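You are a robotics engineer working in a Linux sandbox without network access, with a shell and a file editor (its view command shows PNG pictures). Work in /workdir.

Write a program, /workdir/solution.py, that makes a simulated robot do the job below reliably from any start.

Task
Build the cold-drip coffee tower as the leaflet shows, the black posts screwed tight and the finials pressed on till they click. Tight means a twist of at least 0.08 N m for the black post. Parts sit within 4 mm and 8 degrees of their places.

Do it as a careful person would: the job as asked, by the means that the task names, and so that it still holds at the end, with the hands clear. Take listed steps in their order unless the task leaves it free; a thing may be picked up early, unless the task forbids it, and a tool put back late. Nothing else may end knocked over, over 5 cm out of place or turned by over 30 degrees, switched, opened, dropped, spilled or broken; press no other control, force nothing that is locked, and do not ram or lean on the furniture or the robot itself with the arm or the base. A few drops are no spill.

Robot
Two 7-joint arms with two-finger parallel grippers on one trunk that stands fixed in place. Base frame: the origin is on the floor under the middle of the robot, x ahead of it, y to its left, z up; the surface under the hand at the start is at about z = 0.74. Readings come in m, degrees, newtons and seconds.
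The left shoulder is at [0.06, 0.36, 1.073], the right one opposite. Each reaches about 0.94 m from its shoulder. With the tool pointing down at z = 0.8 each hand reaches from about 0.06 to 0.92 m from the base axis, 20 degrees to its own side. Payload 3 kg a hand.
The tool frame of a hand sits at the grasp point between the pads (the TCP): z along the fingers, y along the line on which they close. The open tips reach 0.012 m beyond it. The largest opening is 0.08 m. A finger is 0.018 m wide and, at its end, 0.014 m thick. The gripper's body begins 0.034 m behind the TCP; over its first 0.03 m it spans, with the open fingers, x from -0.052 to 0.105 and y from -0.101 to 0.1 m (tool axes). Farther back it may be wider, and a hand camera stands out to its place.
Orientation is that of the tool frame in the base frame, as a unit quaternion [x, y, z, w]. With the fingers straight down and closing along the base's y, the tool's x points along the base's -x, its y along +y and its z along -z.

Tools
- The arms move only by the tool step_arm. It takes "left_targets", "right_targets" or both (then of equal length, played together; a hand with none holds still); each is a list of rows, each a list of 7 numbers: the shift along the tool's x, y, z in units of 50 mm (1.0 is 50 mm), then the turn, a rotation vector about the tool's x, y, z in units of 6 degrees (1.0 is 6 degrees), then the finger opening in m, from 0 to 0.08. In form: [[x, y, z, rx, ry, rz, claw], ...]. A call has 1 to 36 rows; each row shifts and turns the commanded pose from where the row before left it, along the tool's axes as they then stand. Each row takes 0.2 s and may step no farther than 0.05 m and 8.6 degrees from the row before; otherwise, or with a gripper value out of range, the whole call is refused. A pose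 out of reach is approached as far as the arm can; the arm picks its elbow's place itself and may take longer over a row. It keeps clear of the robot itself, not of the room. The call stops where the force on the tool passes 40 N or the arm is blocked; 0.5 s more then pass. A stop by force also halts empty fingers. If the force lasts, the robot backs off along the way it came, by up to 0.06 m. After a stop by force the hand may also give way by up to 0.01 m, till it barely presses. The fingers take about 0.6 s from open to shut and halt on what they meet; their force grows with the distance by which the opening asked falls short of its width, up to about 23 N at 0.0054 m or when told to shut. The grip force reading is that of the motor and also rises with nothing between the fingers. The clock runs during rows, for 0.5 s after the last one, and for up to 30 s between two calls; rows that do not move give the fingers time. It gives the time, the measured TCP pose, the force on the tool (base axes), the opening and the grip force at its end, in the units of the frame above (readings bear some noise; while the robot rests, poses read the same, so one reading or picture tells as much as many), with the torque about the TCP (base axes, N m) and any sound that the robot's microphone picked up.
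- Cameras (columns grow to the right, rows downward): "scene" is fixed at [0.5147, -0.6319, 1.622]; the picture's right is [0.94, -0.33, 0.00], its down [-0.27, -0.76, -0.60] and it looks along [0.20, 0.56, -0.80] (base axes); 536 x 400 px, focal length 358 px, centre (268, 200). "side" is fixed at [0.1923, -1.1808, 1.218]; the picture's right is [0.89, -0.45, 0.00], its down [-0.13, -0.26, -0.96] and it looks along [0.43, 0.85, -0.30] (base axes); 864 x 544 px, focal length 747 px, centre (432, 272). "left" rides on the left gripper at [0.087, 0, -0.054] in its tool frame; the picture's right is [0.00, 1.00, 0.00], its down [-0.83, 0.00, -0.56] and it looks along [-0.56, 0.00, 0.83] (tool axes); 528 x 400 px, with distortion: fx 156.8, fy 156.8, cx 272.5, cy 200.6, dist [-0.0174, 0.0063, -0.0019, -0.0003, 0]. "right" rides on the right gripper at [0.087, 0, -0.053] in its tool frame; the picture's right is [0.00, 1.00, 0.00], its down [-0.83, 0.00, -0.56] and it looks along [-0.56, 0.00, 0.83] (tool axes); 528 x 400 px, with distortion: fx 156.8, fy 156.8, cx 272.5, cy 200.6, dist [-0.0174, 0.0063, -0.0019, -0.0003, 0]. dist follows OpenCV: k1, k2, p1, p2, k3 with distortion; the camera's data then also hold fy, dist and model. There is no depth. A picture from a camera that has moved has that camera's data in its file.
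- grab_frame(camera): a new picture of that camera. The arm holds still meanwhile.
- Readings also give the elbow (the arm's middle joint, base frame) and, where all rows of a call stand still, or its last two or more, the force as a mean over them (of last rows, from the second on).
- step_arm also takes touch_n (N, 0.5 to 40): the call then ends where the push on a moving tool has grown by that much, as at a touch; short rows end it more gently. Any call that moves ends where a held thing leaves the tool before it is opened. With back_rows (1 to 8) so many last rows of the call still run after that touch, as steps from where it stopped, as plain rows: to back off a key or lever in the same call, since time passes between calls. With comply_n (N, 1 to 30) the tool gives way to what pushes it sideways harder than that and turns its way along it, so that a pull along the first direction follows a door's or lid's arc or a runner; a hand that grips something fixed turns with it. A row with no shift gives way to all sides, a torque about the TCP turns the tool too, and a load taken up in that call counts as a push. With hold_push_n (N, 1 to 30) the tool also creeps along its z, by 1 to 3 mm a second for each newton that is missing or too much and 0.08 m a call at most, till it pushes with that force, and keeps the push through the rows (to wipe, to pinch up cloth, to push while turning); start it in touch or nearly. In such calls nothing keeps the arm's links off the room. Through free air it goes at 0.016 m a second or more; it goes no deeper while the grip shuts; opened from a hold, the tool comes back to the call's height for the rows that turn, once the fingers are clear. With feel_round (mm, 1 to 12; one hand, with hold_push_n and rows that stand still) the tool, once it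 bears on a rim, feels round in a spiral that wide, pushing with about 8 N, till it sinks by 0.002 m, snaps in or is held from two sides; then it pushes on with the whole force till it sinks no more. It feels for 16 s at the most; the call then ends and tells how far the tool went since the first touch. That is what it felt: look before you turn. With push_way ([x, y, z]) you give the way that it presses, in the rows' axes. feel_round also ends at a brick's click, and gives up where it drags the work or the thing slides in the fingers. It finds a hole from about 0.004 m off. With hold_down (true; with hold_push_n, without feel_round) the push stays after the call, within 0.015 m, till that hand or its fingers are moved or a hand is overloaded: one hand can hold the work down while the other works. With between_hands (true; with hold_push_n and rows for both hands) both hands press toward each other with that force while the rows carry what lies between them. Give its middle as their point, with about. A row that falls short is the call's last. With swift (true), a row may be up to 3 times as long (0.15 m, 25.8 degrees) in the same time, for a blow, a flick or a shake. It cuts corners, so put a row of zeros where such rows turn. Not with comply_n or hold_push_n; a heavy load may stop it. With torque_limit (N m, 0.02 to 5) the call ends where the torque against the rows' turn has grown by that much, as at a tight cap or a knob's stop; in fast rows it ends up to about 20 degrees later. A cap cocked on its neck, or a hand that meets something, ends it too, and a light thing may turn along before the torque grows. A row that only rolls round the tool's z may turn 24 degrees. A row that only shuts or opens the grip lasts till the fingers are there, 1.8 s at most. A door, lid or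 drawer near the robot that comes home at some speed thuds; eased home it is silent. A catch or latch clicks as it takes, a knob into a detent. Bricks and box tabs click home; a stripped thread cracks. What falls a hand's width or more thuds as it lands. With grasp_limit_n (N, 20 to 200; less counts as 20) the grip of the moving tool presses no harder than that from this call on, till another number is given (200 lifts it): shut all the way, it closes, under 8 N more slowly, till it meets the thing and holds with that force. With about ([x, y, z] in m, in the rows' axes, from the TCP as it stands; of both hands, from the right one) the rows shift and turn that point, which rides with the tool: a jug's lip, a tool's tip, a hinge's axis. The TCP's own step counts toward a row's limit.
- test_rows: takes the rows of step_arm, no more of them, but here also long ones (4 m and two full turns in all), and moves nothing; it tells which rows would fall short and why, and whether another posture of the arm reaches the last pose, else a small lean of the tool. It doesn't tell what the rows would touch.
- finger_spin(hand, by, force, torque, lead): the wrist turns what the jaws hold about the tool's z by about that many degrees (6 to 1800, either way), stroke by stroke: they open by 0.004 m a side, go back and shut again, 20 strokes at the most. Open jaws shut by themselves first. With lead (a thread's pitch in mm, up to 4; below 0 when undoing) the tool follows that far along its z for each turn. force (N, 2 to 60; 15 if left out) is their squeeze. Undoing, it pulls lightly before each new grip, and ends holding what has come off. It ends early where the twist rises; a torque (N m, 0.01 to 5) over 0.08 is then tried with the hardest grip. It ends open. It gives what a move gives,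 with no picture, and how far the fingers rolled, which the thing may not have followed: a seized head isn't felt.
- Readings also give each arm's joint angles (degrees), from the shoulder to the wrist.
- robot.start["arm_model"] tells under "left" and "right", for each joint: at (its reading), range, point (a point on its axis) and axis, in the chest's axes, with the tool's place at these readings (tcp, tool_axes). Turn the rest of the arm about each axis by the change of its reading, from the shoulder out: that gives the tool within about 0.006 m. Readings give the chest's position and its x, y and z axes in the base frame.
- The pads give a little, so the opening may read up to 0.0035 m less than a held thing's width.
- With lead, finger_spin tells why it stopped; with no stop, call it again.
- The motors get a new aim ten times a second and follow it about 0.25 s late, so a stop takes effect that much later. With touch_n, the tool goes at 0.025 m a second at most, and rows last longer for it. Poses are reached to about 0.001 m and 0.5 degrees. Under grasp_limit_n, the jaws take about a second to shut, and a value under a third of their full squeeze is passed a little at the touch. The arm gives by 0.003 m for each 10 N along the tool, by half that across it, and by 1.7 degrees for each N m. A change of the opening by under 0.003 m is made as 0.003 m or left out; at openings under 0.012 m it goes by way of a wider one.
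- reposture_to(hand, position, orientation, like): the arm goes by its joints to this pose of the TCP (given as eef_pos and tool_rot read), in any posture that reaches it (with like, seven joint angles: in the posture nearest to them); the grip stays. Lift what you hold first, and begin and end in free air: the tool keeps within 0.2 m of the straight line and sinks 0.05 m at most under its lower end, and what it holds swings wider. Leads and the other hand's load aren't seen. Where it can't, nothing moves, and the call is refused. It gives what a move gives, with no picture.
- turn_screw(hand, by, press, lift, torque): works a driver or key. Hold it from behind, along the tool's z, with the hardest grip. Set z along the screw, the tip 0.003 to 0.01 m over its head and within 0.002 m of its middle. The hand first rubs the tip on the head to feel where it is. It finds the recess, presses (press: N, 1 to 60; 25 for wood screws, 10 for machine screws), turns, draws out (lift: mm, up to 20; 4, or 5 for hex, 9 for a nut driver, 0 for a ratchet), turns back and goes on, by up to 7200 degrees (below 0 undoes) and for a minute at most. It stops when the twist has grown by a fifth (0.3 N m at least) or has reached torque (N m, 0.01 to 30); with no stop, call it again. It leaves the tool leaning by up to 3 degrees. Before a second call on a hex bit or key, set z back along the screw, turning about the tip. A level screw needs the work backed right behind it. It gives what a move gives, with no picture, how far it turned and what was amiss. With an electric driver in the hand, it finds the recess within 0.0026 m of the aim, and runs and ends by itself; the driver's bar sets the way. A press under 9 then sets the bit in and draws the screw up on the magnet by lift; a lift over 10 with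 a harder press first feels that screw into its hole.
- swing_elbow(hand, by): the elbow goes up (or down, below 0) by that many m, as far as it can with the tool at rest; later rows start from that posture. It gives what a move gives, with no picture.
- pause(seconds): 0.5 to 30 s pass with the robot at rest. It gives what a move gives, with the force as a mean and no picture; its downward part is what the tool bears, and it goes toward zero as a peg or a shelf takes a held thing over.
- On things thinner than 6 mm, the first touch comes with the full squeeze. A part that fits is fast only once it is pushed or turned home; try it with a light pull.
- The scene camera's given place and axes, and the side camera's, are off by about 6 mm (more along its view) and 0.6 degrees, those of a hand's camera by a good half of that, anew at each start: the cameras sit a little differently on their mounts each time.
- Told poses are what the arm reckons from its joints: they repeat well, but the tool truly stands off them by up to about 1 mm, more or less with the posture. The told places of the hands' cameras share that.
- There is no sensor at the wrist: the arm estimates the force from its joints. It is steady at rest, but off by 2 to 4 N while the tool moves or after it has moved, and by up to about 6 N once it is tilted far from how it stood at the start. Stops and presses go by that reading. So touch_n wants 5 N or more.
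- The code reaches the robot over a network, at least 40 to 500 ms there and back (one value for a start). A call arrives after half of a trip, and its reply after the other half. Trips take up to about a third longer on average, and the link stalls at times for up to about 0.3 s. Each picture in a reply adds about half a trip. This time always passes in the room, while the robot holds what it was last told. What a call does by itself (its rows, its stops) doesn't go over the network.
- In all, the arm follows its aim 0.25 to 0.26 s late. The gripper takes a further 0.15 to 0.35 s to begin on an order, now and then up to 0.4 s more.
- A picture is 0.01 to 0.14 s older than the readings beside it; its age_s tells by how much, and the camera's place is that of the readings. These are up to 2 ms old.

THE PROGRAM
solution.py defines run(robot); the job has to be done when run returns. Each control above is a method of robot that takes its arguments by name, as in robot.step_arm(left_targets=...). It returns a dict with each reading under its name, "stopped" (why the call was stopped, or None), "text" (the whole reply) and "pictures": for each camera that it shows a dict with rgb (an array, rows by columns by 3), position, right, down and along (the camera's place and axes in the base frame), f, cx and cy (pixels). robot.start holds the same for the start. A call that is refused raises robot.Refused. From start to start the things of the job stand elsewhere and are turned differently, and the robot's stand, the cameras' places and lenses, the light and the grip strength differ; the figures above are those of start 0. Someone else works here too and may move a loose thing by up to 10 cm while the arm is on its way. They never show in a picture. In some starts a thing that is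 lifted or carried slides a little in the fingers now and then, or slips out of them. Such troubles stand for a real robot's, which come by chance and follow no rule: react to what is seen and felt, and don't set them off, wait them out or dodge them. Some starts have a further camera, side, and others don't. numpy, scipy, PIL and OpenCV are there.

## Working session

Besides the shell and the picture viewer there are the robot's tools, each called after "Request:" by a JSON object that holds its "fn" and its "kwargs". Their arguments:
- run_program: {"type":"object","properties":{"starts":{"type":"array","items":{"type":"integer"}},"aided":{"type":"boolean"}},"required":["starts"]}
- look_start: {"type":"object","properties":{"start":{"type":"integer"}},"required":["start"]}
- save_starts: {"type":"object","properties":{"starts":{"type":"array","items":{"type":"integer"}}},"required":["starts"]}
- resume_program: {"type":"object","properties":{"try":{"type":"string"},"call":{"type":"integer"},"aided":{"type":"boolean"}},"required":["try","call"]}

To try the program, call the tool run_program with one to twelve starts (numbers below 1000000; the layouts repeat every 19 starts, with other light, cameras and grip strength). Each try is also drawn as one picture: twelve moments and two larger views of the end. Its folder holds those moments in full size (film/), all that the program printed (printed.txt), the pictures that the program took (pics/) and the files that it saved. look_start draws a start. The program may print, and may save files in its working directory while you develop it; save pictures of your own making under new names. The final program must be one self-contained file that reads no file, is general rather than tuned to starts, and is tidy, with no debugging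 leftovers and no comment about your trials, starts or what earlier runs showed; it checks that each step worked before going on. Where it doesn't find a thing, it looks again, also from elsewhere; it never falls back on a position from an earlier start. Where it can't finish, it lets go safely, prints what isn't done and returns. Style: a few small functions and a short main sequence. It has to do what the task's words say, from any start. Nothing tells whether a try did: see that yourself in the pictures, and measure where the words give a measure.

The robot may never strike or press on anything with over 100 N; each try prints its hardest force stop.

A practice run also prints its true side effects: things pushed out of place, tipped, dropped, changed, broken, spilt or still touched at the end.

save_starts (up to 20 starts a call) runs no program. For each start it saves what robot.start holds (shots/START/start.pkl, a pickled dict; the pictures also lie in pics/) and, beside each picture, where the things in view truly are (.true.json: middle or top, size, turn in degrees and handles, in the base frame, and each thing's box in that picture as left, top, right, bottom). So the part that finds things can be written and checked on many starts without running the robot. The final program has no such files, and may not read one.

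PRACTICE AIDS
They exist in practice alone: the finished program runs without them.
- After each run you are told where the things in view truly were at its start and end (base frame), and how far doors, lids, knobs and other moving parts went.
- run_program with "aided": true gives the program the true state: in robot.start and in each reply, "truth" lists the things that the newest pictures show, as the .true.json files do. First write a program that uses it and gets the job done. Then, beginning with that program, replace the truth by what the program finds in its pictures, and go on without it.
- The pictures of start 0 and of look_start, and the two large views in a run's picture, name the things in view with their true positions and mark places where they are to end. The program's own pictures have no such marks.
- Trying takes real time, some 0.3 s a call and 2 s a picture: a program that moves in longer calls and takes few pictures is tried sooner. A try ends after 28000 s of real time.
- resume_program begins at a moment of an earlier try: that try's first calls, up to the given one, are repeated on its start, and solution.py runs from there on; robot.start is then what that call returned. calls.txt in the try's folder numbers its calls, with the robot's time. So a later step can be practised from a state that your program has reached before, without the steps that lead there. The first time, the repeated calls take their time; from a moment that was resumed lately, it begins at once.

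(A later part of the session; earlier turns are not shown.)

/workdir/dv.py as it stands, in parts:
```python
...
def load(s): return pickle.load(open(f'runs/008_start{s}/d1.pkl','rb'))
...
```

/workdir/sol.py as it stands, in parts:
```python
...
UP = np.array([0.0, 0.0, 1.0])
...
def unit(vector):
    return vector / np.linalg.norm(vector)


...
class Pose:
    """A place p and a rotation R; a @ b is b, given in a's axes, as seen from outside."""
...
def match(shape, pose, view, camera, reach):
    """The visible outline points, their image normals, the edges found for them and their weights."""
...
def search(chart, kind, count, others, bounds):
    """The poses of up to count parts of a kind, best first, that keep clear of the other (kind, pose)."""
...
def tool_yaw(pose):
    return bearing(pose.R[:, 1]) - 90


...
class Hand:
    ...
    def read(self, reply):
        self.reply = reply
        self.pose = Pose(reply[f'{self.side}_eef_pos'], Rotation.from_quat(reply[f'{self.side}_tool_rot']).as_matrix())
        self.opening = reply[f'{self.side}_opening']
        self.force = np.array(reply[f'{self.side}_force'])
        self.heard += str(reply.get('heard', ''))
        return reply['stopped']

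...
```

```bash
cd /workdir; for s in 58 59 61 62 63; do echo "######## $s"; grep -v '^      ' runs/010_start$s/log.txt | grep -v '^  File\|^    [a-z^~]\|^Traceback' | tail -n 9 | cut -c1-230; grep '^  File' runs/010_start$s/log.txt | sed 's/.*in //' | tr '\n' ' '; echo; done
```

```text
######## 58
   #120 461s finger_spin  {'fingers rolled': 1020.0, 'strokes': 7}
   #121 504s finger_spin the twist at the wrist rose to the torque asked for {'fingers rolled': 415.0, 'strokes': 5}
#125 508s tower base pic 33 sup 0.80 moved [-1.  -1.4  0. ] [ 0.   0.  -0.9] err [1.4 0.5 0. ] tilt 0 yaw -0.6
===== #125 508s plan carafe cost 0.81 right take [558.1 223.3 830. ] yaw 90 put [667.4 -51.5 850. ] yaw 21 pitch 0
#128 517s take carafe pic 34 sup 0.05 moved [-4.6 -4.4  0. ] [0. 0. 0.] 
the carafe is not where it was
#137 536s again carafe [array([0.6, 0.2, 0.7])]
AttributeError: 'NoneType' object has no attribute 'side'
wall 988 sim 536 calls 137
run run persist install note 
######## 59
#73 148s take black post pic 28 sup 0.21 moved [-2.4 -5.3  0. ] [0. 0. 0.] 
the black post is not where it was
#79 161s again black post []
<run_path>.Missing: the black post is not where it was

During handling of the above exception, another exception occurred:

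<run_path>.Lost: the black post is not to be found
wall 265 sim 161 calls 79
persist install carry take run run persist find_again 
######## 61
   #280 822s step_arm  {'stopped in row 9 (right hand)': "the force on the tool changed by as much as was asked; the commanded pose now lies on the row's line, as far along as the tool got"}
#280 822s down finial f [-0.1 -0.2  1.2] open 18.9 height 1.5
   #285 831s step_arm  {'heard': 'snap'}
#285 831s pressed snap f [-0.8 -1.  21.4] open 0.0 height -1.4
#289 834s tower base pic 64 sup 0.61 moved [0.4 0.  0. ] [0.  0.  0.1] err [1.8 1.  0. ] tilt 0 yaw -0.1
===== #289 834s aside finial cost 3.23 right take [ 563.9 -272.4  756. ] yaw -160 put [ 503.9 -312.4  756. ] yaw 40 pitch 28
#291 845s take finial pic 65 sup 0.68 moved [-1.7  0.   0. ] [0. 0. 0.] 
<run_path>.Trouble: the right arm does not get to [ 0.6 -0.3  0.8]
wall 1935 sim 849 calls 294
run run persist tidy_up move_aside carry take go 
######## 62
#188 651s held sprinkler pic 50 sup 0.77 moved [-1.9 -1.8  0.8] [ 0. -0.  0.] err [ 2.1 -0.8  1.4] tilt 0
#188 651s tower base pic 50 sup 0.63 moved [ 0.  -0.1  0. ] [0. 0. 0.] err [2.  0.7 0. ] tilt 0 yaw -0.2
   #190 655s step_arm  {'stopped in row 7 (right hand)': "the force on the tool changed by as much as was asked; the commanded pose now lies on the row's line, as far along as the tool got"}
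#190 655s down sprinkler f [ 0.  -1.  -0.1] open 56.5 height 1.1
#194 658s tower base pic 51 sup 0.70 moved [0.4 0.6 0. ] [ 0.   0.  -0.1] err [2.4 1.3 0. ] tilt 0 yaw -0.3
===== #194 658s plan brass post cost 0.24 left take [633.6 232.4 832. ] yaw -110 put [722.1 -39.3 954. ] yaw -74 pitch 0
   #196 664s step_arm stopped in row 4 (left hand): the arm was blocked; the commanded pose is now the measured one {'the left forearm leant on something, up to 36 N': '', 'stops so far': 1, 'stopped in row 4 (left hand)': 'the ar
<run_path>.Trouble: the left arm was stopped: stopped in row 4 (left hand): the arm was blocked; the commanded pose is now the measured one
wall 1342 sim 664 calls 196
run run persist install carry take travel go 
######## 63
#176 606s held shelf pic 45 sup 0.73 moved [ 0.6 -0.5  0.5] [ 0.1 -0.2 -1. ] err [ 0.2 -1.   0.9] tilt 1 yaw 0.7
#176 606s tower base pic 45 sup 0.74 moved [-1.1 -1.2  0. ] [0.  0.  0.6] err [ 0.1 -0.9  0. ] tilt 0 yaw -0.1
   #178 611s step_arm  {'stopped in row 14 (left hand)': "the force on the tool changed by as much as was asked; the commanded pose now lies on the row's line, as far along as the tool got"}
#178 611s down shelf f [ 0.3 -1.7 -0.5] open 15.8 height 0.3
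#182 614s tower base pic 46 sup 0.68 moved [0.4 0.3 0. ] [ 0.   0.  -0.2] err [ 0.3 -0.4  0. ] tilt 0 yaw -0.2
===== #182 614s plan cup cost 0.00 right take [ 567.8 -415.   792. ] yaw 40 put [687.3 -26.4 912. ] yaw 72 pitch 0
   #183 618s step_arm stopped in row 13 (left hand): the arm was blocked; the commanded pose is now the measured one {'the left forearm leant on something, up to 39 N': '', 'hardest press of base, trunk or arm so far': '33 N', 'st
<run_path>.Trouble: the left arm was stopped: stopped in row 13 (left hand): the arm was blocked; the commanded pose is now the measured one
wall 1227 sim 618 calls 183
run run persist install carry take travel park travel go 
```

```bash
cd /workdir; for s in 64 66 67 68 73 75; do echo "######## $s"; grep -v '^      ' runs/010_start$s/log.txt | grep -v '^  File\|^    [a-z^~]\|^Traceback' | tail -n 11 | cut -c1-200; grep '^  File' runs/010_start$s/log.txt | sed 's/.*in //' | tr '\n' ' '; echo; done
```

```text
######## 64
#205 660s tower base pic 53 sup 0.76 moved [-0.   0.2  0. ] [ 0.   0.  -0.1] err [0.4 0.8 0. ] tilt 0 yaw 0.4
===== #205 660s plan brass post cost 0.19 left take [666.4 324.1 832. ] yaw -10 put [637.4  22.  954. ] yaw -75 pitch 0
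#207 664s take brass post pic 54 sup 0.37 moved [ 3.3 -0.7  0. ] [0. 0. 0.] err [5.7 7.4 0. ] tilt 0
#213 675s held brass post pic 55 sup 0.85 moved [-3.5 -0.2  0.1] [0.  0.8 0. ] err [ 0.1 -0.1 -0.2] tilt 1
#213 675s tower base pic 55 sup 0.72 moved [-0.3 -0.3  0. ] [0.  0.  0.2] err [0.2 0.5 0. ] tilt 0 yaw 0.6
#215 679s down brass post f [ 0.7 -1.8  6.4] open 15.3 height 0.1
#220 684s tower base pic 56 sup 0.73 moved [0.  0.1 0. ] [ 0.   0.  -0.2] err [0.2 0.6 0. ] tilt 0 yaw 0.4
===== #220 684s plan brass post cost 0.04 left take [718.4 340.8 832. ] yaw -50 put [647.6 -88.6 954. ] yaw -115 pitch 0
#222 688s take brass post pic 57 sup 0.37 moved [12.4 -5.5  0. ] [0. 0. 0.] err [ 10.8 -11.7   0. ] tilt 0
<run_path>.Trouble: the brass post is not between the fingers
wall 1453 sim 693 calls 225
run run persist install carry take 
######## 66
   #1 3s step_arm stopped in row 8 (left hand): the arm was blocked; the commanded pose is now the measured one {'the left forearm leant on something, up to 25 N': '', 'stops so far': 1, 'stopped in r
<run_path>.Trouble: the left arm was stopped: stopped in row 8 (left hand): the arm was blocked; the commanded pose is now the measured one
wall 3 sim 3 calls 1
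run run survey travel park travel go 
######## 67
#210 674s down sprinkler f [-0.6  0.6  0.2] open 56.8 height 5.9
   #213 678s step_arm  {'stopped in row 6 (right hand)': "the force on the tool changed by as much as was asked; the commanded pose now lies on the row's line, as far along as the tool got"}
#213 678s down sprinkler f [-0.3 -0.3  0.4] open 56.5 height 5.1
   #216 681s step_arm  {'stopped in row 6 (right hand)': "the force on the tool changed by as much as was asked; the commanded pose now lies on the row's line, as far along as the tool got"}
#216 681s down sprinkler f [-0.3  0.5  1.3] open 56.5 height 6.3
   #219 685s step_arm  {'stopped in row 7 (right hand)': "the force on the tool changed by as much as was asked; the commanded pose now lies on the row's line, as far along as the tool got"}
#219 685s down sprinkler f [-0.8  0.5  0. ] open 56.5 height 3.2
   #222 688s step_arm  {'stopped in row 6 (right hand)': "the force on the tool changed by as much as was asked; the commanded pose now lies on the row's line, as far along as the tool got"}
#222 688s down sprinkler f [0.2 0.7 0.6] open 56.5 height 6.5
<run_path>.Lost: the sprinkler does not go into its place
wall 1390 sim 689 calls 223
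run run persist install seat_part 
######## 68
#171 603s held shelf pic 42 sup 0.75 moved [ 0.2 -0.5  0.9] [0.2 0.4 0.7] err [1.2 0.4 1.4] tilt 0 yaw 0.4
#171 603s tower base pic 42 sup 0.76 moved [ 2.4 -1.   0. ] [0.  0.  0.5] err [1.8 0.6 0. ] tilt 0 yaw 0.3
   #173 606s step_arm  {'stopped in row 8 (left hand)': "the force on the tool changed by as much as was asked; the commanded pose now lies on the row's line, as far along as the tool got"}
#173 606s down shelf f [0.  3.1 1.1] open 15.6 height 18.2
   #176 612s step_arm  {'stopped in row 14 (left hand)': "the force on the tool changed by as much as was asked; the commanded pose now lies on the row's line, as far along as the tool got"}
#176 612s down shelf f [-1.2 -0.2  1.3] open 15.6 height 1.1
#180 616s tower base pic 43 sup 0.70 moved [ 0.3 -0.1  0. ] [ 0.   0.  -0.2] err [2.  0.6 0. ] tilt 0 yaw 0.1
===== #180 616s plan cup cost 0.01 right take [ 669.1 -519.4  792. ] yaw 30 put [653.  -70.4 912. ] yaw 66 pitch 0
   #181 619s step_arm stopped in row 13 (left hand): the arm was blocked; the commanded pose is now the measured one {'the left forearm leant on something, up to 41 N': '', 'stops so far': 1, 'stopped
<run_path>.Trouble: the left arm was stopped: stopped in row 13 (left hand): the arm was blocked; the commanded pose is now the measured one
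wall 1206 sim 619 calls 181
run run persist install carry take travel park travel go 
######## 73
#204 660s down brass post f [-1.8  2.1  1. ] open 15.3 height 0.0
#208 663s tower base pic 51 sup 0.74 moved [-0.4  0.2  0. ] [ 0.  0. -0.] err [-0.2 -0.4  0. ] tilt 0 yaw -0.4
===== #208 663s plan brass post cost 0.15 left take [752.1 299.  832. ] yaw -20 put [646.3  41.5 954. ] yaw -77 pitch 0
#210 667s take brass post pic 52 sup 0.76 moved [0.2 0.5 0. ] [0. 0. 0.] err [-0.7 -0.5  0. ] tilt 0
the brass post has slipped out of the fingers
#225 693s again brass post [array([0.8, 0.3, 0.8])]
===== #225 693s plan brass post cost 0.67 left take [805.8 269.1 832. ] yaw -110 put [646.3  41.5 954. ] yaw -77 pitch 0
#227 700s take brass post pic 57 sup 0.84 moved [ 3.7 11.9  0. ] [0. 0. 0.] err [-0.5 -0.9  0. ] tilt 0
   #232 711s step_arm stopped in row 19 (left hand): the force on the tool passed its limit at 48 N (the readings are from after the stop); the commanded pose is now the me {'stops so far': '1, the ha
<run_path>.Trouble: the left arm was stopped: stopped in row 19 (left hand): the force on the tool passed its limit at 48 N (the readings are from after the stop); the commanded pose is now the measur
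wall 1467 sim 711 calls 232
run run persist install carry travel go 
######## 75
#43 82s survey  [ 490. -718.  520.] [(array([ 1.2,  1.6, -1.6]), array([-0.6,  0.2,  0.1])), (array([-2.2, -1.6, -2.8]), array([-0.1,  0.1,  0.1]))]
<run_path>.Lost: there is no way to move the shelf
wall 150 sim 82 calls 43
run run persist bring_base_near move_aside 
```

```bash
cd /workdir; cat > t9.py <<'E'
import pickle,sys,numpy as np
np.set_printoptions(precision=0,suppress=True,linewidth=200)
def arms(run): return pickle.load(open(f'runs/{run}/rec.pkl','rb'))['arms']
if __name__=='__main__':
    A=arms(sys.argv[1]); a,b=int(sys.argv[3]),int(sys.argv[4]); k=3 if sys.argv[2]=='l' else 4; st=int(sys.argv[5]) if len(sys.argv)>5 else 1
    for r in [r for r in A if a<=r[0]<=b][::st]:
        v=r[k]; print(r[0],'%.0fs'%r[1],r[2][:6],'p',v[:3]*1e3,'elb',v[7:10]*1e3,'q',v[10:17],'f',v[17:20],'op %.1f'%(v[23]*1e3),'g %.0f'%v[24])
E
python t9.py 010_start66 l 0 3; python t9.py 010_start62 l 192 200; python t9.py 010_start63 l 180 190;  python t9.py 010_start68 l 178 190; echo; python t9.py 010_start57 l 0 400 22;  python t9.py 010_start57 r 0 400 22; echo; python t9.py 010_start73 l 208 235;  python t9.py 010_start61 r 289 300; grep leant runs/010_start66/log.txt
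```

```text
1 3s step_a p [ 358.  284. 1110.] elb [-100.  426. 1350.] q [ 20. -47.  -5. 154.  -4.  73.  17.] f [ 0.  0. -0.] op 80.0 g 0
192 657s step_a p [ 331.  421. 1118.] elb [-150.  415. 1317.] q [  8. -56. -16. 155. -14.  79.   1.] f [0. 0. 0.] op 79.8 g 0
193 658s step_a p [ 331.  421. 1118.] elb [-150.  415. 1317.] q [  8. -56. -16. 155. -14.  79.   1.] f [-0.  0.  0.] op 79.8 g 0
195 663s step_a p [ 331.  421. 1118.] elb [-150.  415. 1317.] q [  8. -56. -16. 155. -14.  79.   1.] f [1. 0. 0.] op 79.8 g 0
196 664s step_a p [ 363.  402. 1095.] elb [-114.  430. 1340.] q [ 14. -49. -19. 155. -14.  73.  -6.] f [1. 1. 1.] op 79.8 g 0
180 612s step_a p [660. -42. 908.] elb [ 267.  185. 1256.] q [ 44.  42. -14.  83.  11.  57. -29.] f [ 0. -1. -1.] op 27.7 g 0
181 614s step_a p [660. -42. 908.] elb [ 267.  185. 1256.] q [ 44.  42. -14.  82.  11.  57. -29.] f [ 0. -1. -0.] op 79.6 g 0
183 618s step_a p [ 439.  260. 1049.] elb [  15.  432. 1388.] q [ 37. -28. -22. 148. -12.  58.   5.] f [ 0. -2. -1.] op 79.6 g 0
178 614s step_a p [622. -77. 908.] elb [ 250.  177. 1266.] q [ 48.  40. -12.  86.  10.  56. -42.] f [0. 1. 1.] op 27.5 g 0
179 616s step_a p [622. -77. 908.] elb [ 250.  178. 1266.] q [ 48.  40. -12.  86.  10.  56. -42.] f [-1.  1.  1.] op 79.9 g 0
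181 619s step_a p [ 430.  244. 1046.] elb [  16.  440. 1387.] q [ 41. -29. -23. 149. -12.  58.   1.] f [-0.  1.  2.] op 79.9 g 0

1 3s step_a p [ 330.  420. 1120.] elb [-150.  390. 1321.] q [  3. -55. -12. 155. -10.  79.  -2.] f [ 0.  0. -0.] op 80.0 g 0
41 70s step_a p [820. 146. 910.] elb [ 364.  288. 1169.] q [ 11.  58.   9.  52.  -8.  70. -82.] f [-0. -0. -0.] op 80.0 g 0
70 134s step_a p [770.  28. 864.] elb [ 354.  247. 1158.] q [ 17.  61.  14.  55. -13.  66. -37.] f [0. 1. 1.] op 15.2 g 31
97 373s step_a p [706. 395. 852.] elb [ 304.  343. 1289.] q [  8.  34. -12. 105.  10.  42.  81.] f [-0.  1.  1.] op 33.4 g 0
123 520s step_a p [ 330.  420. 1120.] elb [-145.  347. 1327.] q [ -6. -54.  -5. 156.  -4.  78.  -8.] f [ 0. -0.  0.] op 80.0 g 0
151 569s step_a p [ 329.  419. 1120.] elb [-143.  334. 1327.] q [ -8. -54.  -3. 156.  -2.  78. -10.] f [-1. -0.  0.] op 80.0 g 0
179 612s step_a p [ 330.  419. 1120.] elb [-143.  334. 1327.] q [ -8. -54.  -3. 156.  -2.  78. -10.] f [-0.  0.  1.] op 80.0 g 0
206 651s step_a p [734. 321. 875.] elb [ 310.  355. 1284.] q [ -0.  35.   4.  98.  -3.  47. -35.] f [-0. -0.  0.] op 33.4 g 0
232 690s step_a p [ 673.  -31. 1015.] elb [ 292.  259. 1279.] q [ 16.  37.  23.  76. -14.  69. -80.] f [0. 0. 1.] op 80.0 g 0
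260 737s step_a p [ 330.  420. 1120.] elb [-136.  310. 1329.] q [-14. -53.   1. 155.   1.  78. -14.] f [-0. -1.  2.] op 80.0 g 0
284 778s step_a p [ 330.  420. 1120.] elb [-137.  310. 1329.] q [-14. -53.   1. 155.   1.  78. -14.] f [-1.  1.  1.] op 80.0 g 0
310 815s step_a p [ 330.  420. 1120.] elb [-137.  310. 1329.] q [-14. -53.   1. 155.   1.  78. -14.] f [-0.  0. -0.] op 80.0 g 0
337 856s step_a p [ 330.  420. 1120.] elb [-137.  310. 1329.] q [-14. -53.   1. 155.   1.  78. -14.] f [ 0. -1.  1.] op 80.0 g 0
364 908s step_a p [ 330.  420. 1120.] elb [-137.  310. 1329.] q [-14. -53.   1. 155.   1.  78. -14.] f [-0. -1.  0.] op 80.0 g 0
1 3s step_a p [ 549. -400. 1035.] elb [ 101. -363. 1397.] q [ -6.  -7.   1. 133.   0.  55.  -5.] f [ 1. -1.  0.] op 80.0 g 0
41 70s step_a p [ 330. -420. 1120.] elb [ -89. -186. 1306.] q [-42. -58.  22. 155.  19.  82. -32.] f [ 2. -0.  0.] op 80.0 g 0
70 134s step_a p [ 330. -421. 1120.] elb [ -69. -156. 1293.] q [-49. -60.  27. 154.  23.  84. -37.] f [ 1. -1.  1.] op 80.0 g 0
97 373s step_a p [ 330. -421. 1120.] elb [ -71. -159. 1294.] q [-48. -60.  26. 154.  23.  84. -36.] f [-0. -1.  0.] op 80.0 g 0
123 520s step_a p [703.  30. 883.] elb [ 269. -139. 1192.] q [-124.  -57.  141.   70.   36.   66. -105.] f [-0.  0. -0.] op 59.6 g 0
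151 569s step_a p [703.  27. 930.] elb [ 343. -258. 1201.] q [ 10.  55.  38.  63. -38.  76. -44.] f [ 0. -1.  0.] op 57.5 g 30
179 612s step_a p [705.  32. 943.] elb [ 342. -276. 1214.] q [  6.  53.  40.  68. -33.  70. -35.] f [0. 0. 0.] op 55.4 g 31
206 651s step_a p [ 330. -420. 1120.] elb [-106. -221. 1317.] q [-34. -56.  16. 155.  14.  80. -27.] f [-0. -0.  0.] op 80.0 g 0
232 690s step_a p [ 330. -420. 1120.] elb [-106. -221. 1317.] q [-34. -56.  16. 155.  14.  80. -27.] f [-0.  0.  1.] op 80.0 g 0
260 737s step_a p [767.  30. 988.] elb [ 352. -249. 1168.] q [  10.   63.   48.   46.  -46.   78. -137.] f [ 1. -0.  0.] op 30.8 g 0
284 778s step_a p [ 676.   98. 1007.] elb [ 326. -230. 1211.] q [ 16.  53.  40.  56. -31.  80. -32.] f [0. 0. 0.] op 19.1 g 31
310 815s step_a p [ 674.  -24. 1028.] elb [ 300. -320. 1290.] q [ -4.  37.  44.  83. -26.  71. -28.] f [-1. -1.  0.] op 0.0 g 22
337 856s step_a p [ 567. -398.  789.] elb [ 259. -441. 1319.] q [-31.  27.  23. 133. -27.  24. -25.] f [ 0.  0. -2.] op 55.2 g 30
364 908s step_a p [ 330. -420. 1120.] elb [ -51. -132. 1279.] q [-54. -63.  31. 154.  27.  86. -41.] f [0. 0. 0.] op 79.6 g 0

209 667s step_a p [752. 299. 893.] elb [ 315.  335. 1276.] q [  6.  37.  -1.  92.   0.  52. -15.] f [-0.  1.  1.] op 79.8 g 0
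211 668s step_a p [752. 300. 875.] elb [ 320.  336. 1269.] q [  6.  38.  -1.  92.   1.  49. -16.] f [-0.  0.  1.] op 33.3 g 0
212 671s step_a p [752. 300. 832.] elb [ 334.  335. 1249.] q [  5.  43.  -0.  92.   1.  45. -16.] f [0. 0. 0.] op 33.3 g 0
213 672s step_a p [752. 300. 832.] elb [ 334.  335. 1249.] q [  5.  43.  -0.  92.   1.  45. -16.] f [ 0. -0.  0.] op 15.3 g 38
214 673s step_a p [752. 300. 862.] elb [ 324.  336. 1263.] q [  5.  40.  -0.  92.   1.  48. -15.] f [-0.  0.  0.] op 7.5 g 37
215 678s step_a p [650.  28. 982.] elb [ 262.  275. 1315.] q [ 18.  28.  14.  94.  -8.  59. -43.] f [-1.  1.  7.] op 7.5 g 37
216 679s step_a p [650.  30. 982.] elb [ 261.  277. 1316.] q [ 17.  28.  14.  94.  -7.  59. -44.] f [-1.  1.  9.] op 7.5 g 37
217 680s step_a p [649.  30. 982.] elb [ 261.  276. 1316.] q [ 17.  28.  14.  94.  -8.  59. -44.] f [-1.  1. 14.] op 7.5 g 37
219 684s step_a p [ 648.   30. 1002.] elb [ 270.  300. 1316.] q [   6.   29.   29.   92.  -15.   63. -146.] f [-2.  1.  0.] op 80.1 g 0
220 685s step_a p [ 649.   30. 1010.] elb [ 269.  301. 1317.] q [   5.   28.   29.   92.  -14.   64. -146.] f [-1.  0.  0.] op 80.1 g 0
222 689s step_a p [ 649.   29. 1011.] elb [ 253.  276. 1323.] q [ 19.  26.  13.  93.  -6.  62. -41.] f [-1.  2.  2.] op 80.1 g 0
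224 693s step_a p [ 649.   29. 1009.] elb [ 241.  254. 1323.] q [32. 25. -2. 93.  1. 62. 64.] f [-2.  2.  1.] op 80.1 g 0
226 700s step_a p [806. 270. 893.] elb [ 352.  353. 1220.] q [ -2.  49.  13.  72. -11.  60. -98.] f [-1. -0.  2.] op 80.1 g 0
228 701s step_a p [809. 281. 874.] elb [ 357.  355. 1209.] q [ -3.  51.  13.  71. -12.  59. -98.] f [-2.  0.  1.] op 32.8 g 0
229 704s step_a p [810. 280. 832.] elb [ 365.  355. 1189.] q [ -2.  55.  12.  70. -12.  56. -98.] f [-2.  1. -0.] op 32.8 g 0
230 705s step_a p [810. 280. 832.] elb [ 365.  356. 1189.] q [ -2.  55.  12.  71. -12.  56. -98.] f [-2.  0.  0.] op 15.3 g 37
231 706s step_a p [810. 280. 862.] elb [ 359.  356. 1204.] q [ -3.  52.  13.  71. -12.  58. -98.] f [-1. -0. -0.] op 15.3 g 36
232 711s step_a p [ 652.   26. 1036.] elb [ 251.  283. 1326.] q [ 15.  25.  17.  91.  -8.  64. -44.] f [-1. -0.  7.] op 15.3 g 37
290 845s step_a p [ 564. -273.  796.] elb [ 286. -388. 1307.] q [ 164.  -31. -155.  147.   10.  -23. -207.] f [ 2. -1.  1.] op 79.8 g 0
292 847s step_a p [ 564. -273.  796.] elb [ 286. -389. 1307.] q [ 164.  -31. -155.  147.   10.  -23. -207.] f [ 2. -1.  0.] op 36.4 g 0
293 848s step_a p [ 563. -274.  788.] elb [ 292. -390. 1300.] q [ 164.  -32. -155.  146.   10.  -24. -208.] f [ 1. -1.  0.] op 36.4 g 0
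294 849s step_a p [ 561. -274.  783.] elb [ 296. -391. 1297.] q [ 164.  -33. -155.  146.   10.  -24. -208.] f [ 2. -1.  1.] op 36.4 g 0
   #1 3s step_arm stopped in row 8 (left hand): the arm was blocked; the commanded pose is now the measured one {'the left forearm leant on something, up to 25 N': '', 'stops so far': 1, 'stopped in row 8 (left hand)': 'the arm was blocked; the commanded pose is now the measured one'}
```

View /workdir/runs/010_start63/film.png

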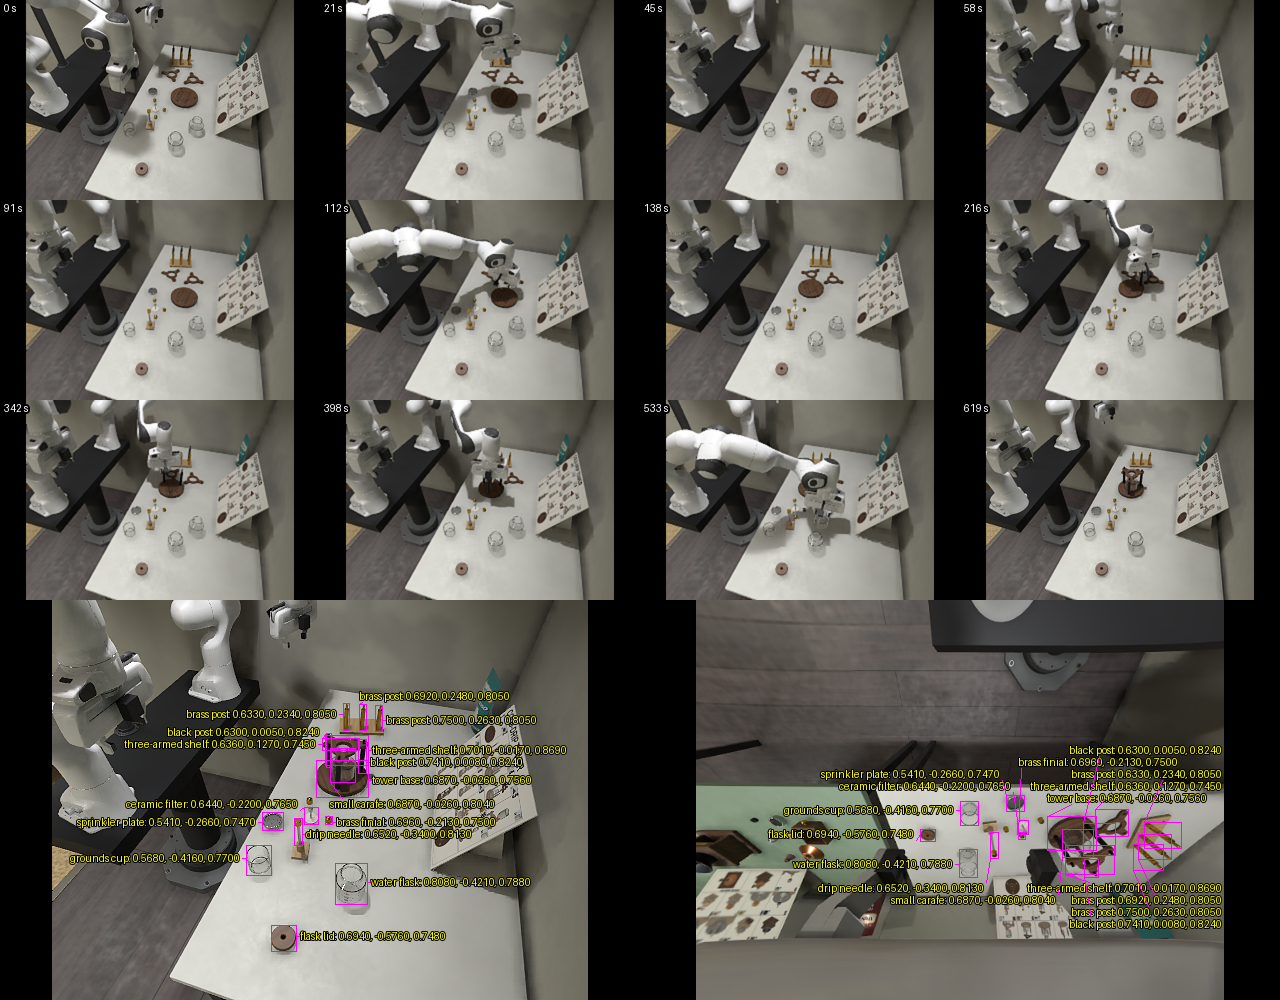

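```bash
cd /workdir; head -c 900 runs/010_start57/calls.txt; echo; cat > t10.py <<'E'
from t9 import *
from sol import *
import matplotlib; matplotlib.use('Agg'); import matplotlib.pyplot as plt
E
python t10.py 2>&1 | tail -1; cat > t10.py <<'E'
from t9 import *
from sol import *
def swivel(v,sign):
    S=np.array([.06,.36*sign,1.073]); T=Pose(v[:3],Rotation.from_quat(v[3:7]).as_matrix()); F=T.p-.207*T.R[:,2]; a=unit(F-S); up=unit(UP-a*a[2]); left=np.cross(up,a); e=v[7:10]-S
    return np.degrees(np.arctan2(e@left*sign,e@up)),T
if __name__=='__main__':
  for k,sign in((3,1),(4,-1)):
    A=arms(sys.argv[1]); last=None; out=[]
    for r in A:
        v=r[k]; s,T=swivel(v,sign)
        if last is None or abs(s-last)>3: out.append('#%d(%.0f,%.0f,%.0f)y%.0f q2=%.0f q3=%.0f q7=%.0f S%.0f'%(r[0],*T.p*100,tool_yaw(T),v[11],v[12],v[16],s))
        last=s
    print('; '.join(out[:26])); print()
E
python t10.py 010_start57; python t10.py 010_start63
```

```text
1 3.0 s step_arm
2 4.7 s step_arm
3 4.8 s grab_frame
4 7.4 s step_arm
5 7.4 s grab_frame
6 10.2 s step_arm
7 10.3 s grab_frame
8 14.5 s step_arm
9 14.5 s grab_frame
10 16.9 s step_arm
11 17.0 s grab_frame
12 21.4 s step_arm
13 21.4 s grab_frame
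14 27.5 s step_arm
15 27.6 s grab_frame
16 28.9 s step_arm
17 29.0 s grab_frame
18 32.0 s step_arm
19 32.0 s grab_frame
20 35.0 s step_arm
21 35.1 s grab_frame
22 38.1 s step_arm
23 38.1 s grab_frame
24 45.2 s step_arm
25 45.9 s step_arm
26 48.1 s step_arm
27 48.1 s grab_frame
28 51.7 s step_arm
29 51.8 s grab_frame
30 54.2 s step_arm
31 54.2 s grab_frame
32 58.6 s step_arm
33 58.7 s grab_frame
34 61.9 s step_arm
35 62.6 s step_arm
36 62.6 s grab_frame
37 64.0 s step_arm
38 64.1 s grab_frame
39 67.1 s step_arm
40 67.2 s grab_frame
41 70.1 s step_arm
42 70.2 s grab_frame
43 73.2 s step_arm
44 73.2 s grab_frame
45 88.6 s step_arm
46 93.0 s step_arm

ModuleNotFoundError: No module named 'matplotlib'
#1(33,42,112)y0 q2=-55 q3=-12 q7=-2 S13; #26(53,36,100)y0 q2=-8 q3=-12 q7=2 S2; #28(76,38,100)y-90 q2=31 q3=-6 q7=-94 S-3; #30(76,14,100)y-120 q2=38 q3=2 q7=-101 S2; #34(82,15,100)y60 q2=59 q3=-16 q7=72 S-15; #39(82,15,91)y-21 q2=59 q3=-3 q7=-6 S-3; #41(82,15,91)y-100 q2=58 q3=9 q7=-82 S9; #43(82,15,91)y-181 q2=60 q3=21 q7=-159 S21; #45(33,42,112)y-0 q2=-54 q3=7 q7=-18 S-7; #61(81,34,92)y-70 q2=47 q3=14 q7=-63 S11; #71(77,3,86)y-228 q2=64 q3=31 q7=-192 S32; #72(77,3,86)y-80 q2=61 q3=9 q7=-51 S10; #77(76,37,92)y-70 q2=36 q3=6 q7=-68 S4; #83(68,7,88)y-68 q2=36 q3=12 q7=-37 S8; #87(67,8,86)y-239 q2=46 q3=42 q7=-192 S32; #88(67,8,86)y-191 q2=42 q3=35 q7=-148 S26; #93(71,38,92)y79 q2=27 q3=-11 q7=72 S-6; #100(67,-4,89)y-117 q2=46 q3=21 q7=-74 S17; #105(67,-3,86)y-249 q2=54 q3=41 q7=-198 S36; #106(67,-3,86)y-70 q2=46 q3=12 q7=-32 S10; #111(33,42,112)y0 q2=-54 q3=-5 q7=-8 S5; #134(73,5,91)y-30 q2=45 q3=14 q7=0 S11; #142(33,42,112)y0 q2=-54 q3=-3 q7=-10 S3; #187(68,35,89)y-30 q2=26 q3=0 q7=-29 S0; #193(77,2,98)y-69 q2=56 q3=11 q7=-41 S10; #204(74,32,89)y-40 q2=34 q3=4 q7=-35 S2

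#1(55,-40,104)y0 q2=-7 q3=1 q7=-5 S-0; #6(76,-30,100)y-240 q2=32 q3=14 q7=-110 S8; #8(53,-30,100)y0 q2=-7 q3=7 q7=6 S-1; #12(74,-8,100)y-240 q2=41 q3=28 q7=-88 S19; #14(75,-4,100)y-50 q2=45 q3=-0 q7=75 S-0; #18(75,-4,91)y30 q2=50 q3=12 q7=-0 S11; #20(75,-4,91)y-250 q2=52 q3=27 q7=-74 S23; #22(75,-4,91)y-170 q2=56 q3=38 q7=-151 S34; #24(33,-42,112)y-0 q2=-58 q3=22 q7=-32 S-25; #46(71,2,81)y75 q2=65 q3=41 q7=-27 S42; #55(71,3,90)y31 q2=56 q3=39 q7=15 S35; #57(71,3,90)y-239 q2=61 q3=50 q7=-71 S45; #59(33,-42,112)y0 q2=-59 q3=26 q7=-37 S-31; #112(58,-5,86)y40 q2=-42 q3=127 q7=-37 S-35; #143(85,-19,83)y-180 q2=74 q3=44 q7=-152 S51; #149(70,4,94)y-269 q2=56 q3=38 q7=-44 S33; #157(69,-20,82)y60 q2=43 q3=32 q7=-26 S25; #163(71,4,98)y80 q2=52 q3=39 q7=-36 S32; #171(53,-21,79)y61 q2=28 q3=30 q7=-18 S18; #177(71,4,95)y81 q2=54 q3=40 q7=-35 S34; #185(33,-42,112)y-0 q2=-56 q3=16 q7=-27 S-18; #250(78,-22,80)y30 q2=63 q3=29 q7=-5 S30; #256(76,3,101)y-180 q2=59 q3=49 q7=-136 S44; #278(62,-32,80)y30 q2=33 q3=26 q7=-6 S17; #284(68,10,101)y80 q2=53 q3=40 q7=-32 S33; #298(70,-48,80)y20 q2=43 q3=22 q7=-16 S19

#1(33,42,112)y0 q2=-55 q3=-14 q7=-0 S15; #26(53,36,100)y0 q2=-8 q3=-15 q7=2 S2; #28(76,38,100)y-90 q2=31 q3=-10 q7=-95 S-6; #30(76,14,100)y-120 q2=38 q3=1 q7=-102 S0; #34(81,11,100)y57 q2=57 q3=-17 q7=71 S-16; #39(81,11,91)y-24 q2=58 q3=-4 q7=-6 S-4; #41(81,11,91)y-103 q2=58 q3=9 q7=-82 S9; #43(81,11,91)y-183 q2=59 q3=20 q7=-158 S20; #45(33,42,112)y0 q2=-53 q3=6 q7=-17 S-6; #72(62,28,92)y-20 q2=16 q3=19 q7=-7 S6; #78(74,0,88)y-76 q2=57 q3=26 q7=-38 S25; #82(74,1,86)y-236 q2=60 q3=36 q7=-195 S35; #83(74,1,86)y-75 q2=55 q3=10 q7=-44 S10; #98(63,1,86)y-248 q2=47 q3=45 q7=-192 S35; #99(63,1,86)y-191 q2=42 q3=36 q7=-140 S27; #104(74,31,92)y-50 q2=33 q3=11 q7=-42 S6; #110(69,-10,88)y-87 q2=59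 q3=19 q7=-44 S19; #115(69,-9,86)y-237 q2=61 q3=35 q7=-188 S34; #116(69,-9,86)y-86 q2=56 q3=12 q7=-45 S12; #121(33,42,112)y-0 q2=-54 q3=-6 q7=-7 S6; #157(67,-5,91)y-59 q2=42 q3=2 q7=-24 S2; #159(33,42,112)y-0 q2=-55 q3=-15 q7=0 S16; #168(78,12,79)y-102 q2=60 q3=-7 q7=-87 S-7; #183(44,26,105)y-19 q2=-28 q3=-22 q7=5 S11

#1(56,-34,102)y0 q2=-5 q3=0 q7=3 S-0; #6(76,-30,100)y-240 q2=32 q3=11 q7=-112 S6; #8(53,-30,100)y-0 q2=-7 q3=4 q7=7 S-0; #12(74,-8,100)y-240 q2=41 q3=25 q7=-90 S17; #14(79,-8,100)y-54 q2=52 q3=-4 q7=74 S-3; #18(79,-8,91)y26 q2=55 q3=9 q7=-2 S8; #20(79,-8,91)y-254 q2=57 q3=20 q7=-78 S19; #22(79,-8,91)y-174 q2=59 q3=31 q7=-155 S30; #24(33,-42,112)y-0 q2=-57 q3=17 q7=-28 S-19; #46(58,-8,79)y70 q2=41 q3=36 q7=-16 S27; #52(55,-25,78)y60 q2=31 q3=32 q7=-20 S21; #58(76,-2,81)y75 q2=67 q3=33 q7=-35 S36; #63(63,0,77)y75 q2=54 q3=34 q7=-20 S32; #66(66,-5,90)y27 q2=37 q3=32 q7=14 S21; #68(66,-5,90)y-243 q2=44 q3=47 q7=-68 S34; #70(33,-42,112)y-0 q2=-60 q3=25 q7=-35 S-29; #123(89,-29,86)y-210 q2=71 q3=37 q7=-128 S46; #130(81,-26,85)y-270 q2=60 q3=31 q7=-61 S30; #150(33,-42,112)y-0 q2=-54 q3=12 q7=-23 S-13; #161(66,-5,95)y-178 q2=32 q3=25 q7=-146 S14; #163(67,-5,95)y72 q2=30 q3=8 q7=-42 S4; #165(67,-5,95)y-38 q2=30 q3=-9 q7=62 S-5; #167(33,-42,112)y0 q2=-58 q3=-23 q7=8 S26
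```

```bash
cd /workdir; cat > sm.py <<'E'
import sys,re,glob,numpy as np
def nums(s): return np.array([float(x) for x in re.findall(r'-?\d+\.?\d*(?:e[-+]?\d+)?',s)])
for d in sorted(glob.glob(f'runs/{sys.argv[1]}*')):
    L=open(d+'/log.txt').read().split('\n'); out=[]; n=0
    for l in L:
        m=re.search(r'err \[(.*?)\]',l); e=nums(m.group(1)) if m else None
        if l.startswith('      ') and '[' in l:
            n+=1
            if e is not None and np.hypot(*e[:2])>3: out.append('SURVEY %s %s'%(l.split('[')[0].strip(),e[:2]))
        m=re.match(r'#(\d+) \d+s (take|held|tower|after|placed) (.*?) pic (\d+) sup (\S+) moved \[(.*?)\] \[(.*?)\]',l)
        if m:
            mv=nums(m.group(6)); rot=nums(m.group(7))
            if float(m.group(5))<0.55 or (e is not None and np.linalg.norm(e)>2.9) or (m.group(2)=='held' and (np.linalg.norm(mv)>3 or np.abs(rot).max()>2)):
                out.append('%s %s p%s s%s mv%s%s e%s'%(m.group(2),m.group(3),m.group(4),m.group(5),mv,rot if np.abs(rot).max()>1.5 else '',e))
        m=re.match(r'#(\d+) \d+s down (.*?) f .* height (\S+)',l)
        if m and abs(float(m.group(3))-{'black post':4,'finial':1}.get(m.group(2),0))>1.9: out.append('down %s %s'%(m.group(2),m.group(3)))
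        if l and not l.startswith((' ','#','=','wall','Trace','During')): out.append('!! '+l[:90])
    print(d[5:],n,'|',' | '.join(out).replace('  ',' ').replace('[ ','['))
E
python sm.py 010
```

```text
010_start57 19 | SURVEY base [1.1 3.1] | SURVEY black post [1.3 -2.8] | SURVEY needle [6.5 0.1] | SURVEY lid [2.7 3.8] | SURVEY flask [2.9 1.6] | SURVEY carafe [1.1 4.1] | SURVEY sprinkler [-1.1 3.3] | take carafe p32 s0.61 mv[0.4 -1.3 0. ] e[1.5 2.8 0. ] | held carafe p33 s0.66 mv[-1.8 -1.7 0.9] e[1.5 3. 1.6] | take cup p38 s0.74 mv[1.1 1. 0. ] e[0.9 2.8 0. ] | take filter p41 s0.74 mv[2.2 0.2 0. ] e[2.1 3. 0. ] | held filter p42 s0.78 mv[0.4 -1.1 0. ] e[1.5 3.4 0.2] | tower base p51 s0.75 mv[0.5 -0.3 0. ] e[1. -2.8 0. ] | tower base p55 s0.75 mv[-0.1 -0.2 0. ] e[0.4 -3.  0. ] | held shelf p57 s0.74 mv[0.4 -0.6 -0.4][0.3 -0.1 -2.2] e[-0.1 -1.3 0.2] | take finial p59 s0.92 mv[2.6 0.9 0. ] e[2.4 3. 0. ] | tower base p66 s0.76 mv[1.2 0.7 0. ] e[2.1 2.3 0. ] | tower base p67 s0.72 mv[0.2 0.5 0. ] e[2.3 2.8 0. ] | take flask p68 s0.82 mv[-1.2 0.8 0. ] e[1.7 2.4 0. ] | take lid p71 s0.85 mv[-0.6 -1.1 0. ] e[2.2 2.8 0. ] | held lid p72 s0.97 mv[-0.6 -1.  0.9] e[0.4 2.6 1.4] | tower base p76 s0.69 mv[0.6 0.5 0. ] e[1.4 2.6 0. ]
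010_start58 19 | take base p22 s0.54 mv[0.2 0.5 0. ] e[-1.1 1.2 0. ] | take carafe p34 s0.05 mv[-4.6 -4.4 0. ] eNone | !! the carafe is not where it was | !! AttributeError: 'NoneType' object has no attribute 'side'
010_start59 19 | SURVEY cup [2.2 2.1] | SURVEY sprinkler [5. 5.] | !! the black post has slipped out of the fingers | take black post p28 s0.21 mv[-2.4 -5.3 0. ] eNone | !! the black post is not where it was | !! <run_path>.Missing: the black post is not where it was | !! <run_path>.Lost: the black post is not to be found
010_start61 19 | take filter p41 s0.54 mv[-0.8 1.1 0. ] e[0.5 1.4 0. ] | !! <run_path>.Trouble: the right arm does not get to [0.6 -0.3 0.8]
010_start62 19 | SURVEY cup [2.6 2.1] | !! the carafe has slipped out of the fingers | held cup p44 s0.86 mv[-0.3 -1.7 0.7] e[2.3 2.1 0.2] | !! <run_path>.Trouble: the left arm was stopped: stopped in row 4 (left hand): the arm was bl
010_start63 19 | !! the shelf has slipped out of the fingers | !! <run_path>.Trouble: the left arm was stopped: stopped in row 13 (left hand): the arm was b
010_start64 19 | SURVEY brass post [2.4 8.1] | take carafe p32 s0.06 mv[-0.9 0.2 0. ] eNone | !! the carafe is not where it was | take brass post p54 s0.37 mv[3.3 -0.7 0. ] e[5.7 7.4 0. ] | held brass post p55 s0.85 mv[-3.5 -0.2 0.1] e[0.1 -0.1 -0.2] | take brass post p57 s0.37 mv[12.4 -5.5 0. ] e[10.8 -11.7  0. ] | !! <run_path>.Trouble: the brass post is not between the fingers
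010_start66 0 | !! <run_path>.Trouble: the left arm was stopped: stopped in row 8 (left hand): the arm was bl
010_start67 19 | SURVEY lid [3.7 -2.1] | SURVEY flask [3.1 -0.7] | SURVEY cup [3.2 -0.2] | SURVEY sprinkler [4.1 -1.5] | take filter p23 s0.63 mv[-0.1 -1.3 0. ] e[2.5 -2.2 0. ] | held carafe p35 s0.62 mv[-2.3 -1.6 0.6] e[3.4 -1.1 0.3] | take cup p40 s0.05 mv[3. 1.8 0. ] eNone | !! the cup is not where it was | take cup p44 s0.82 mv[-0.1 -0.1 0. ] e[3. -0.5 0. ] | tower base p45 s0.69 mv[2.7 -0.8 0. ] e[2.9 -0.8 0. ] | tower base p46 s0.66 mv[-0.1 -0.1 0. ] e[2.8 -1.  0. ] | tower base p49 s0.64 mv[0.3 -0.  0. ] e[3. -1. 0.] | take sprinkler p50 s0.47 mv[3. 0.8 0. ] e[7.1 -0.8 0. ] | held sprinkler p51 s0.34 mv[1.3 -0.8 0.7] e[-0.9 -5.8 1.7] | tower base p51 s0.53 mv[-0.7 -0.3 0. ] e[2.3 -1.4 0. ] | down sprinkler 6.6 | down sprinkler 4.9 | down sprinkler 5.9 | down sprinkler 5.1 | down sprinkler 6.3 | down sprinkler 3.2 | down sprinkler 6.5 | !! <run_path>.Lost: the sprinkler does not go into its place
010_start68 19 | SURVEY finial [4.1 0.9] | down shelf 18.2 | !! <run_path>.Trouble: the left arm was stopped: stopped in row 13 (left hand): the arm was b
010_start73 19 | held carafe p33 s0.70 mv[-1.2 0.3 0.5] e[1.9 -2.6 0.5] | held filter p42 s0.50 mv[-2.2 -0.3 -0.2] e[0.5 -4.  6.5] | down filter 6.6 | !! the brass post has slipped out of the fingers | !! <run_path>.Trouble: the left arm was stopped: stopped in row 19 (left hand): the force on 
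010_start75 19 | SURVEY finial [12.2 38. ] | !! <run_path>.Lost: there is no way to move the shelf
```

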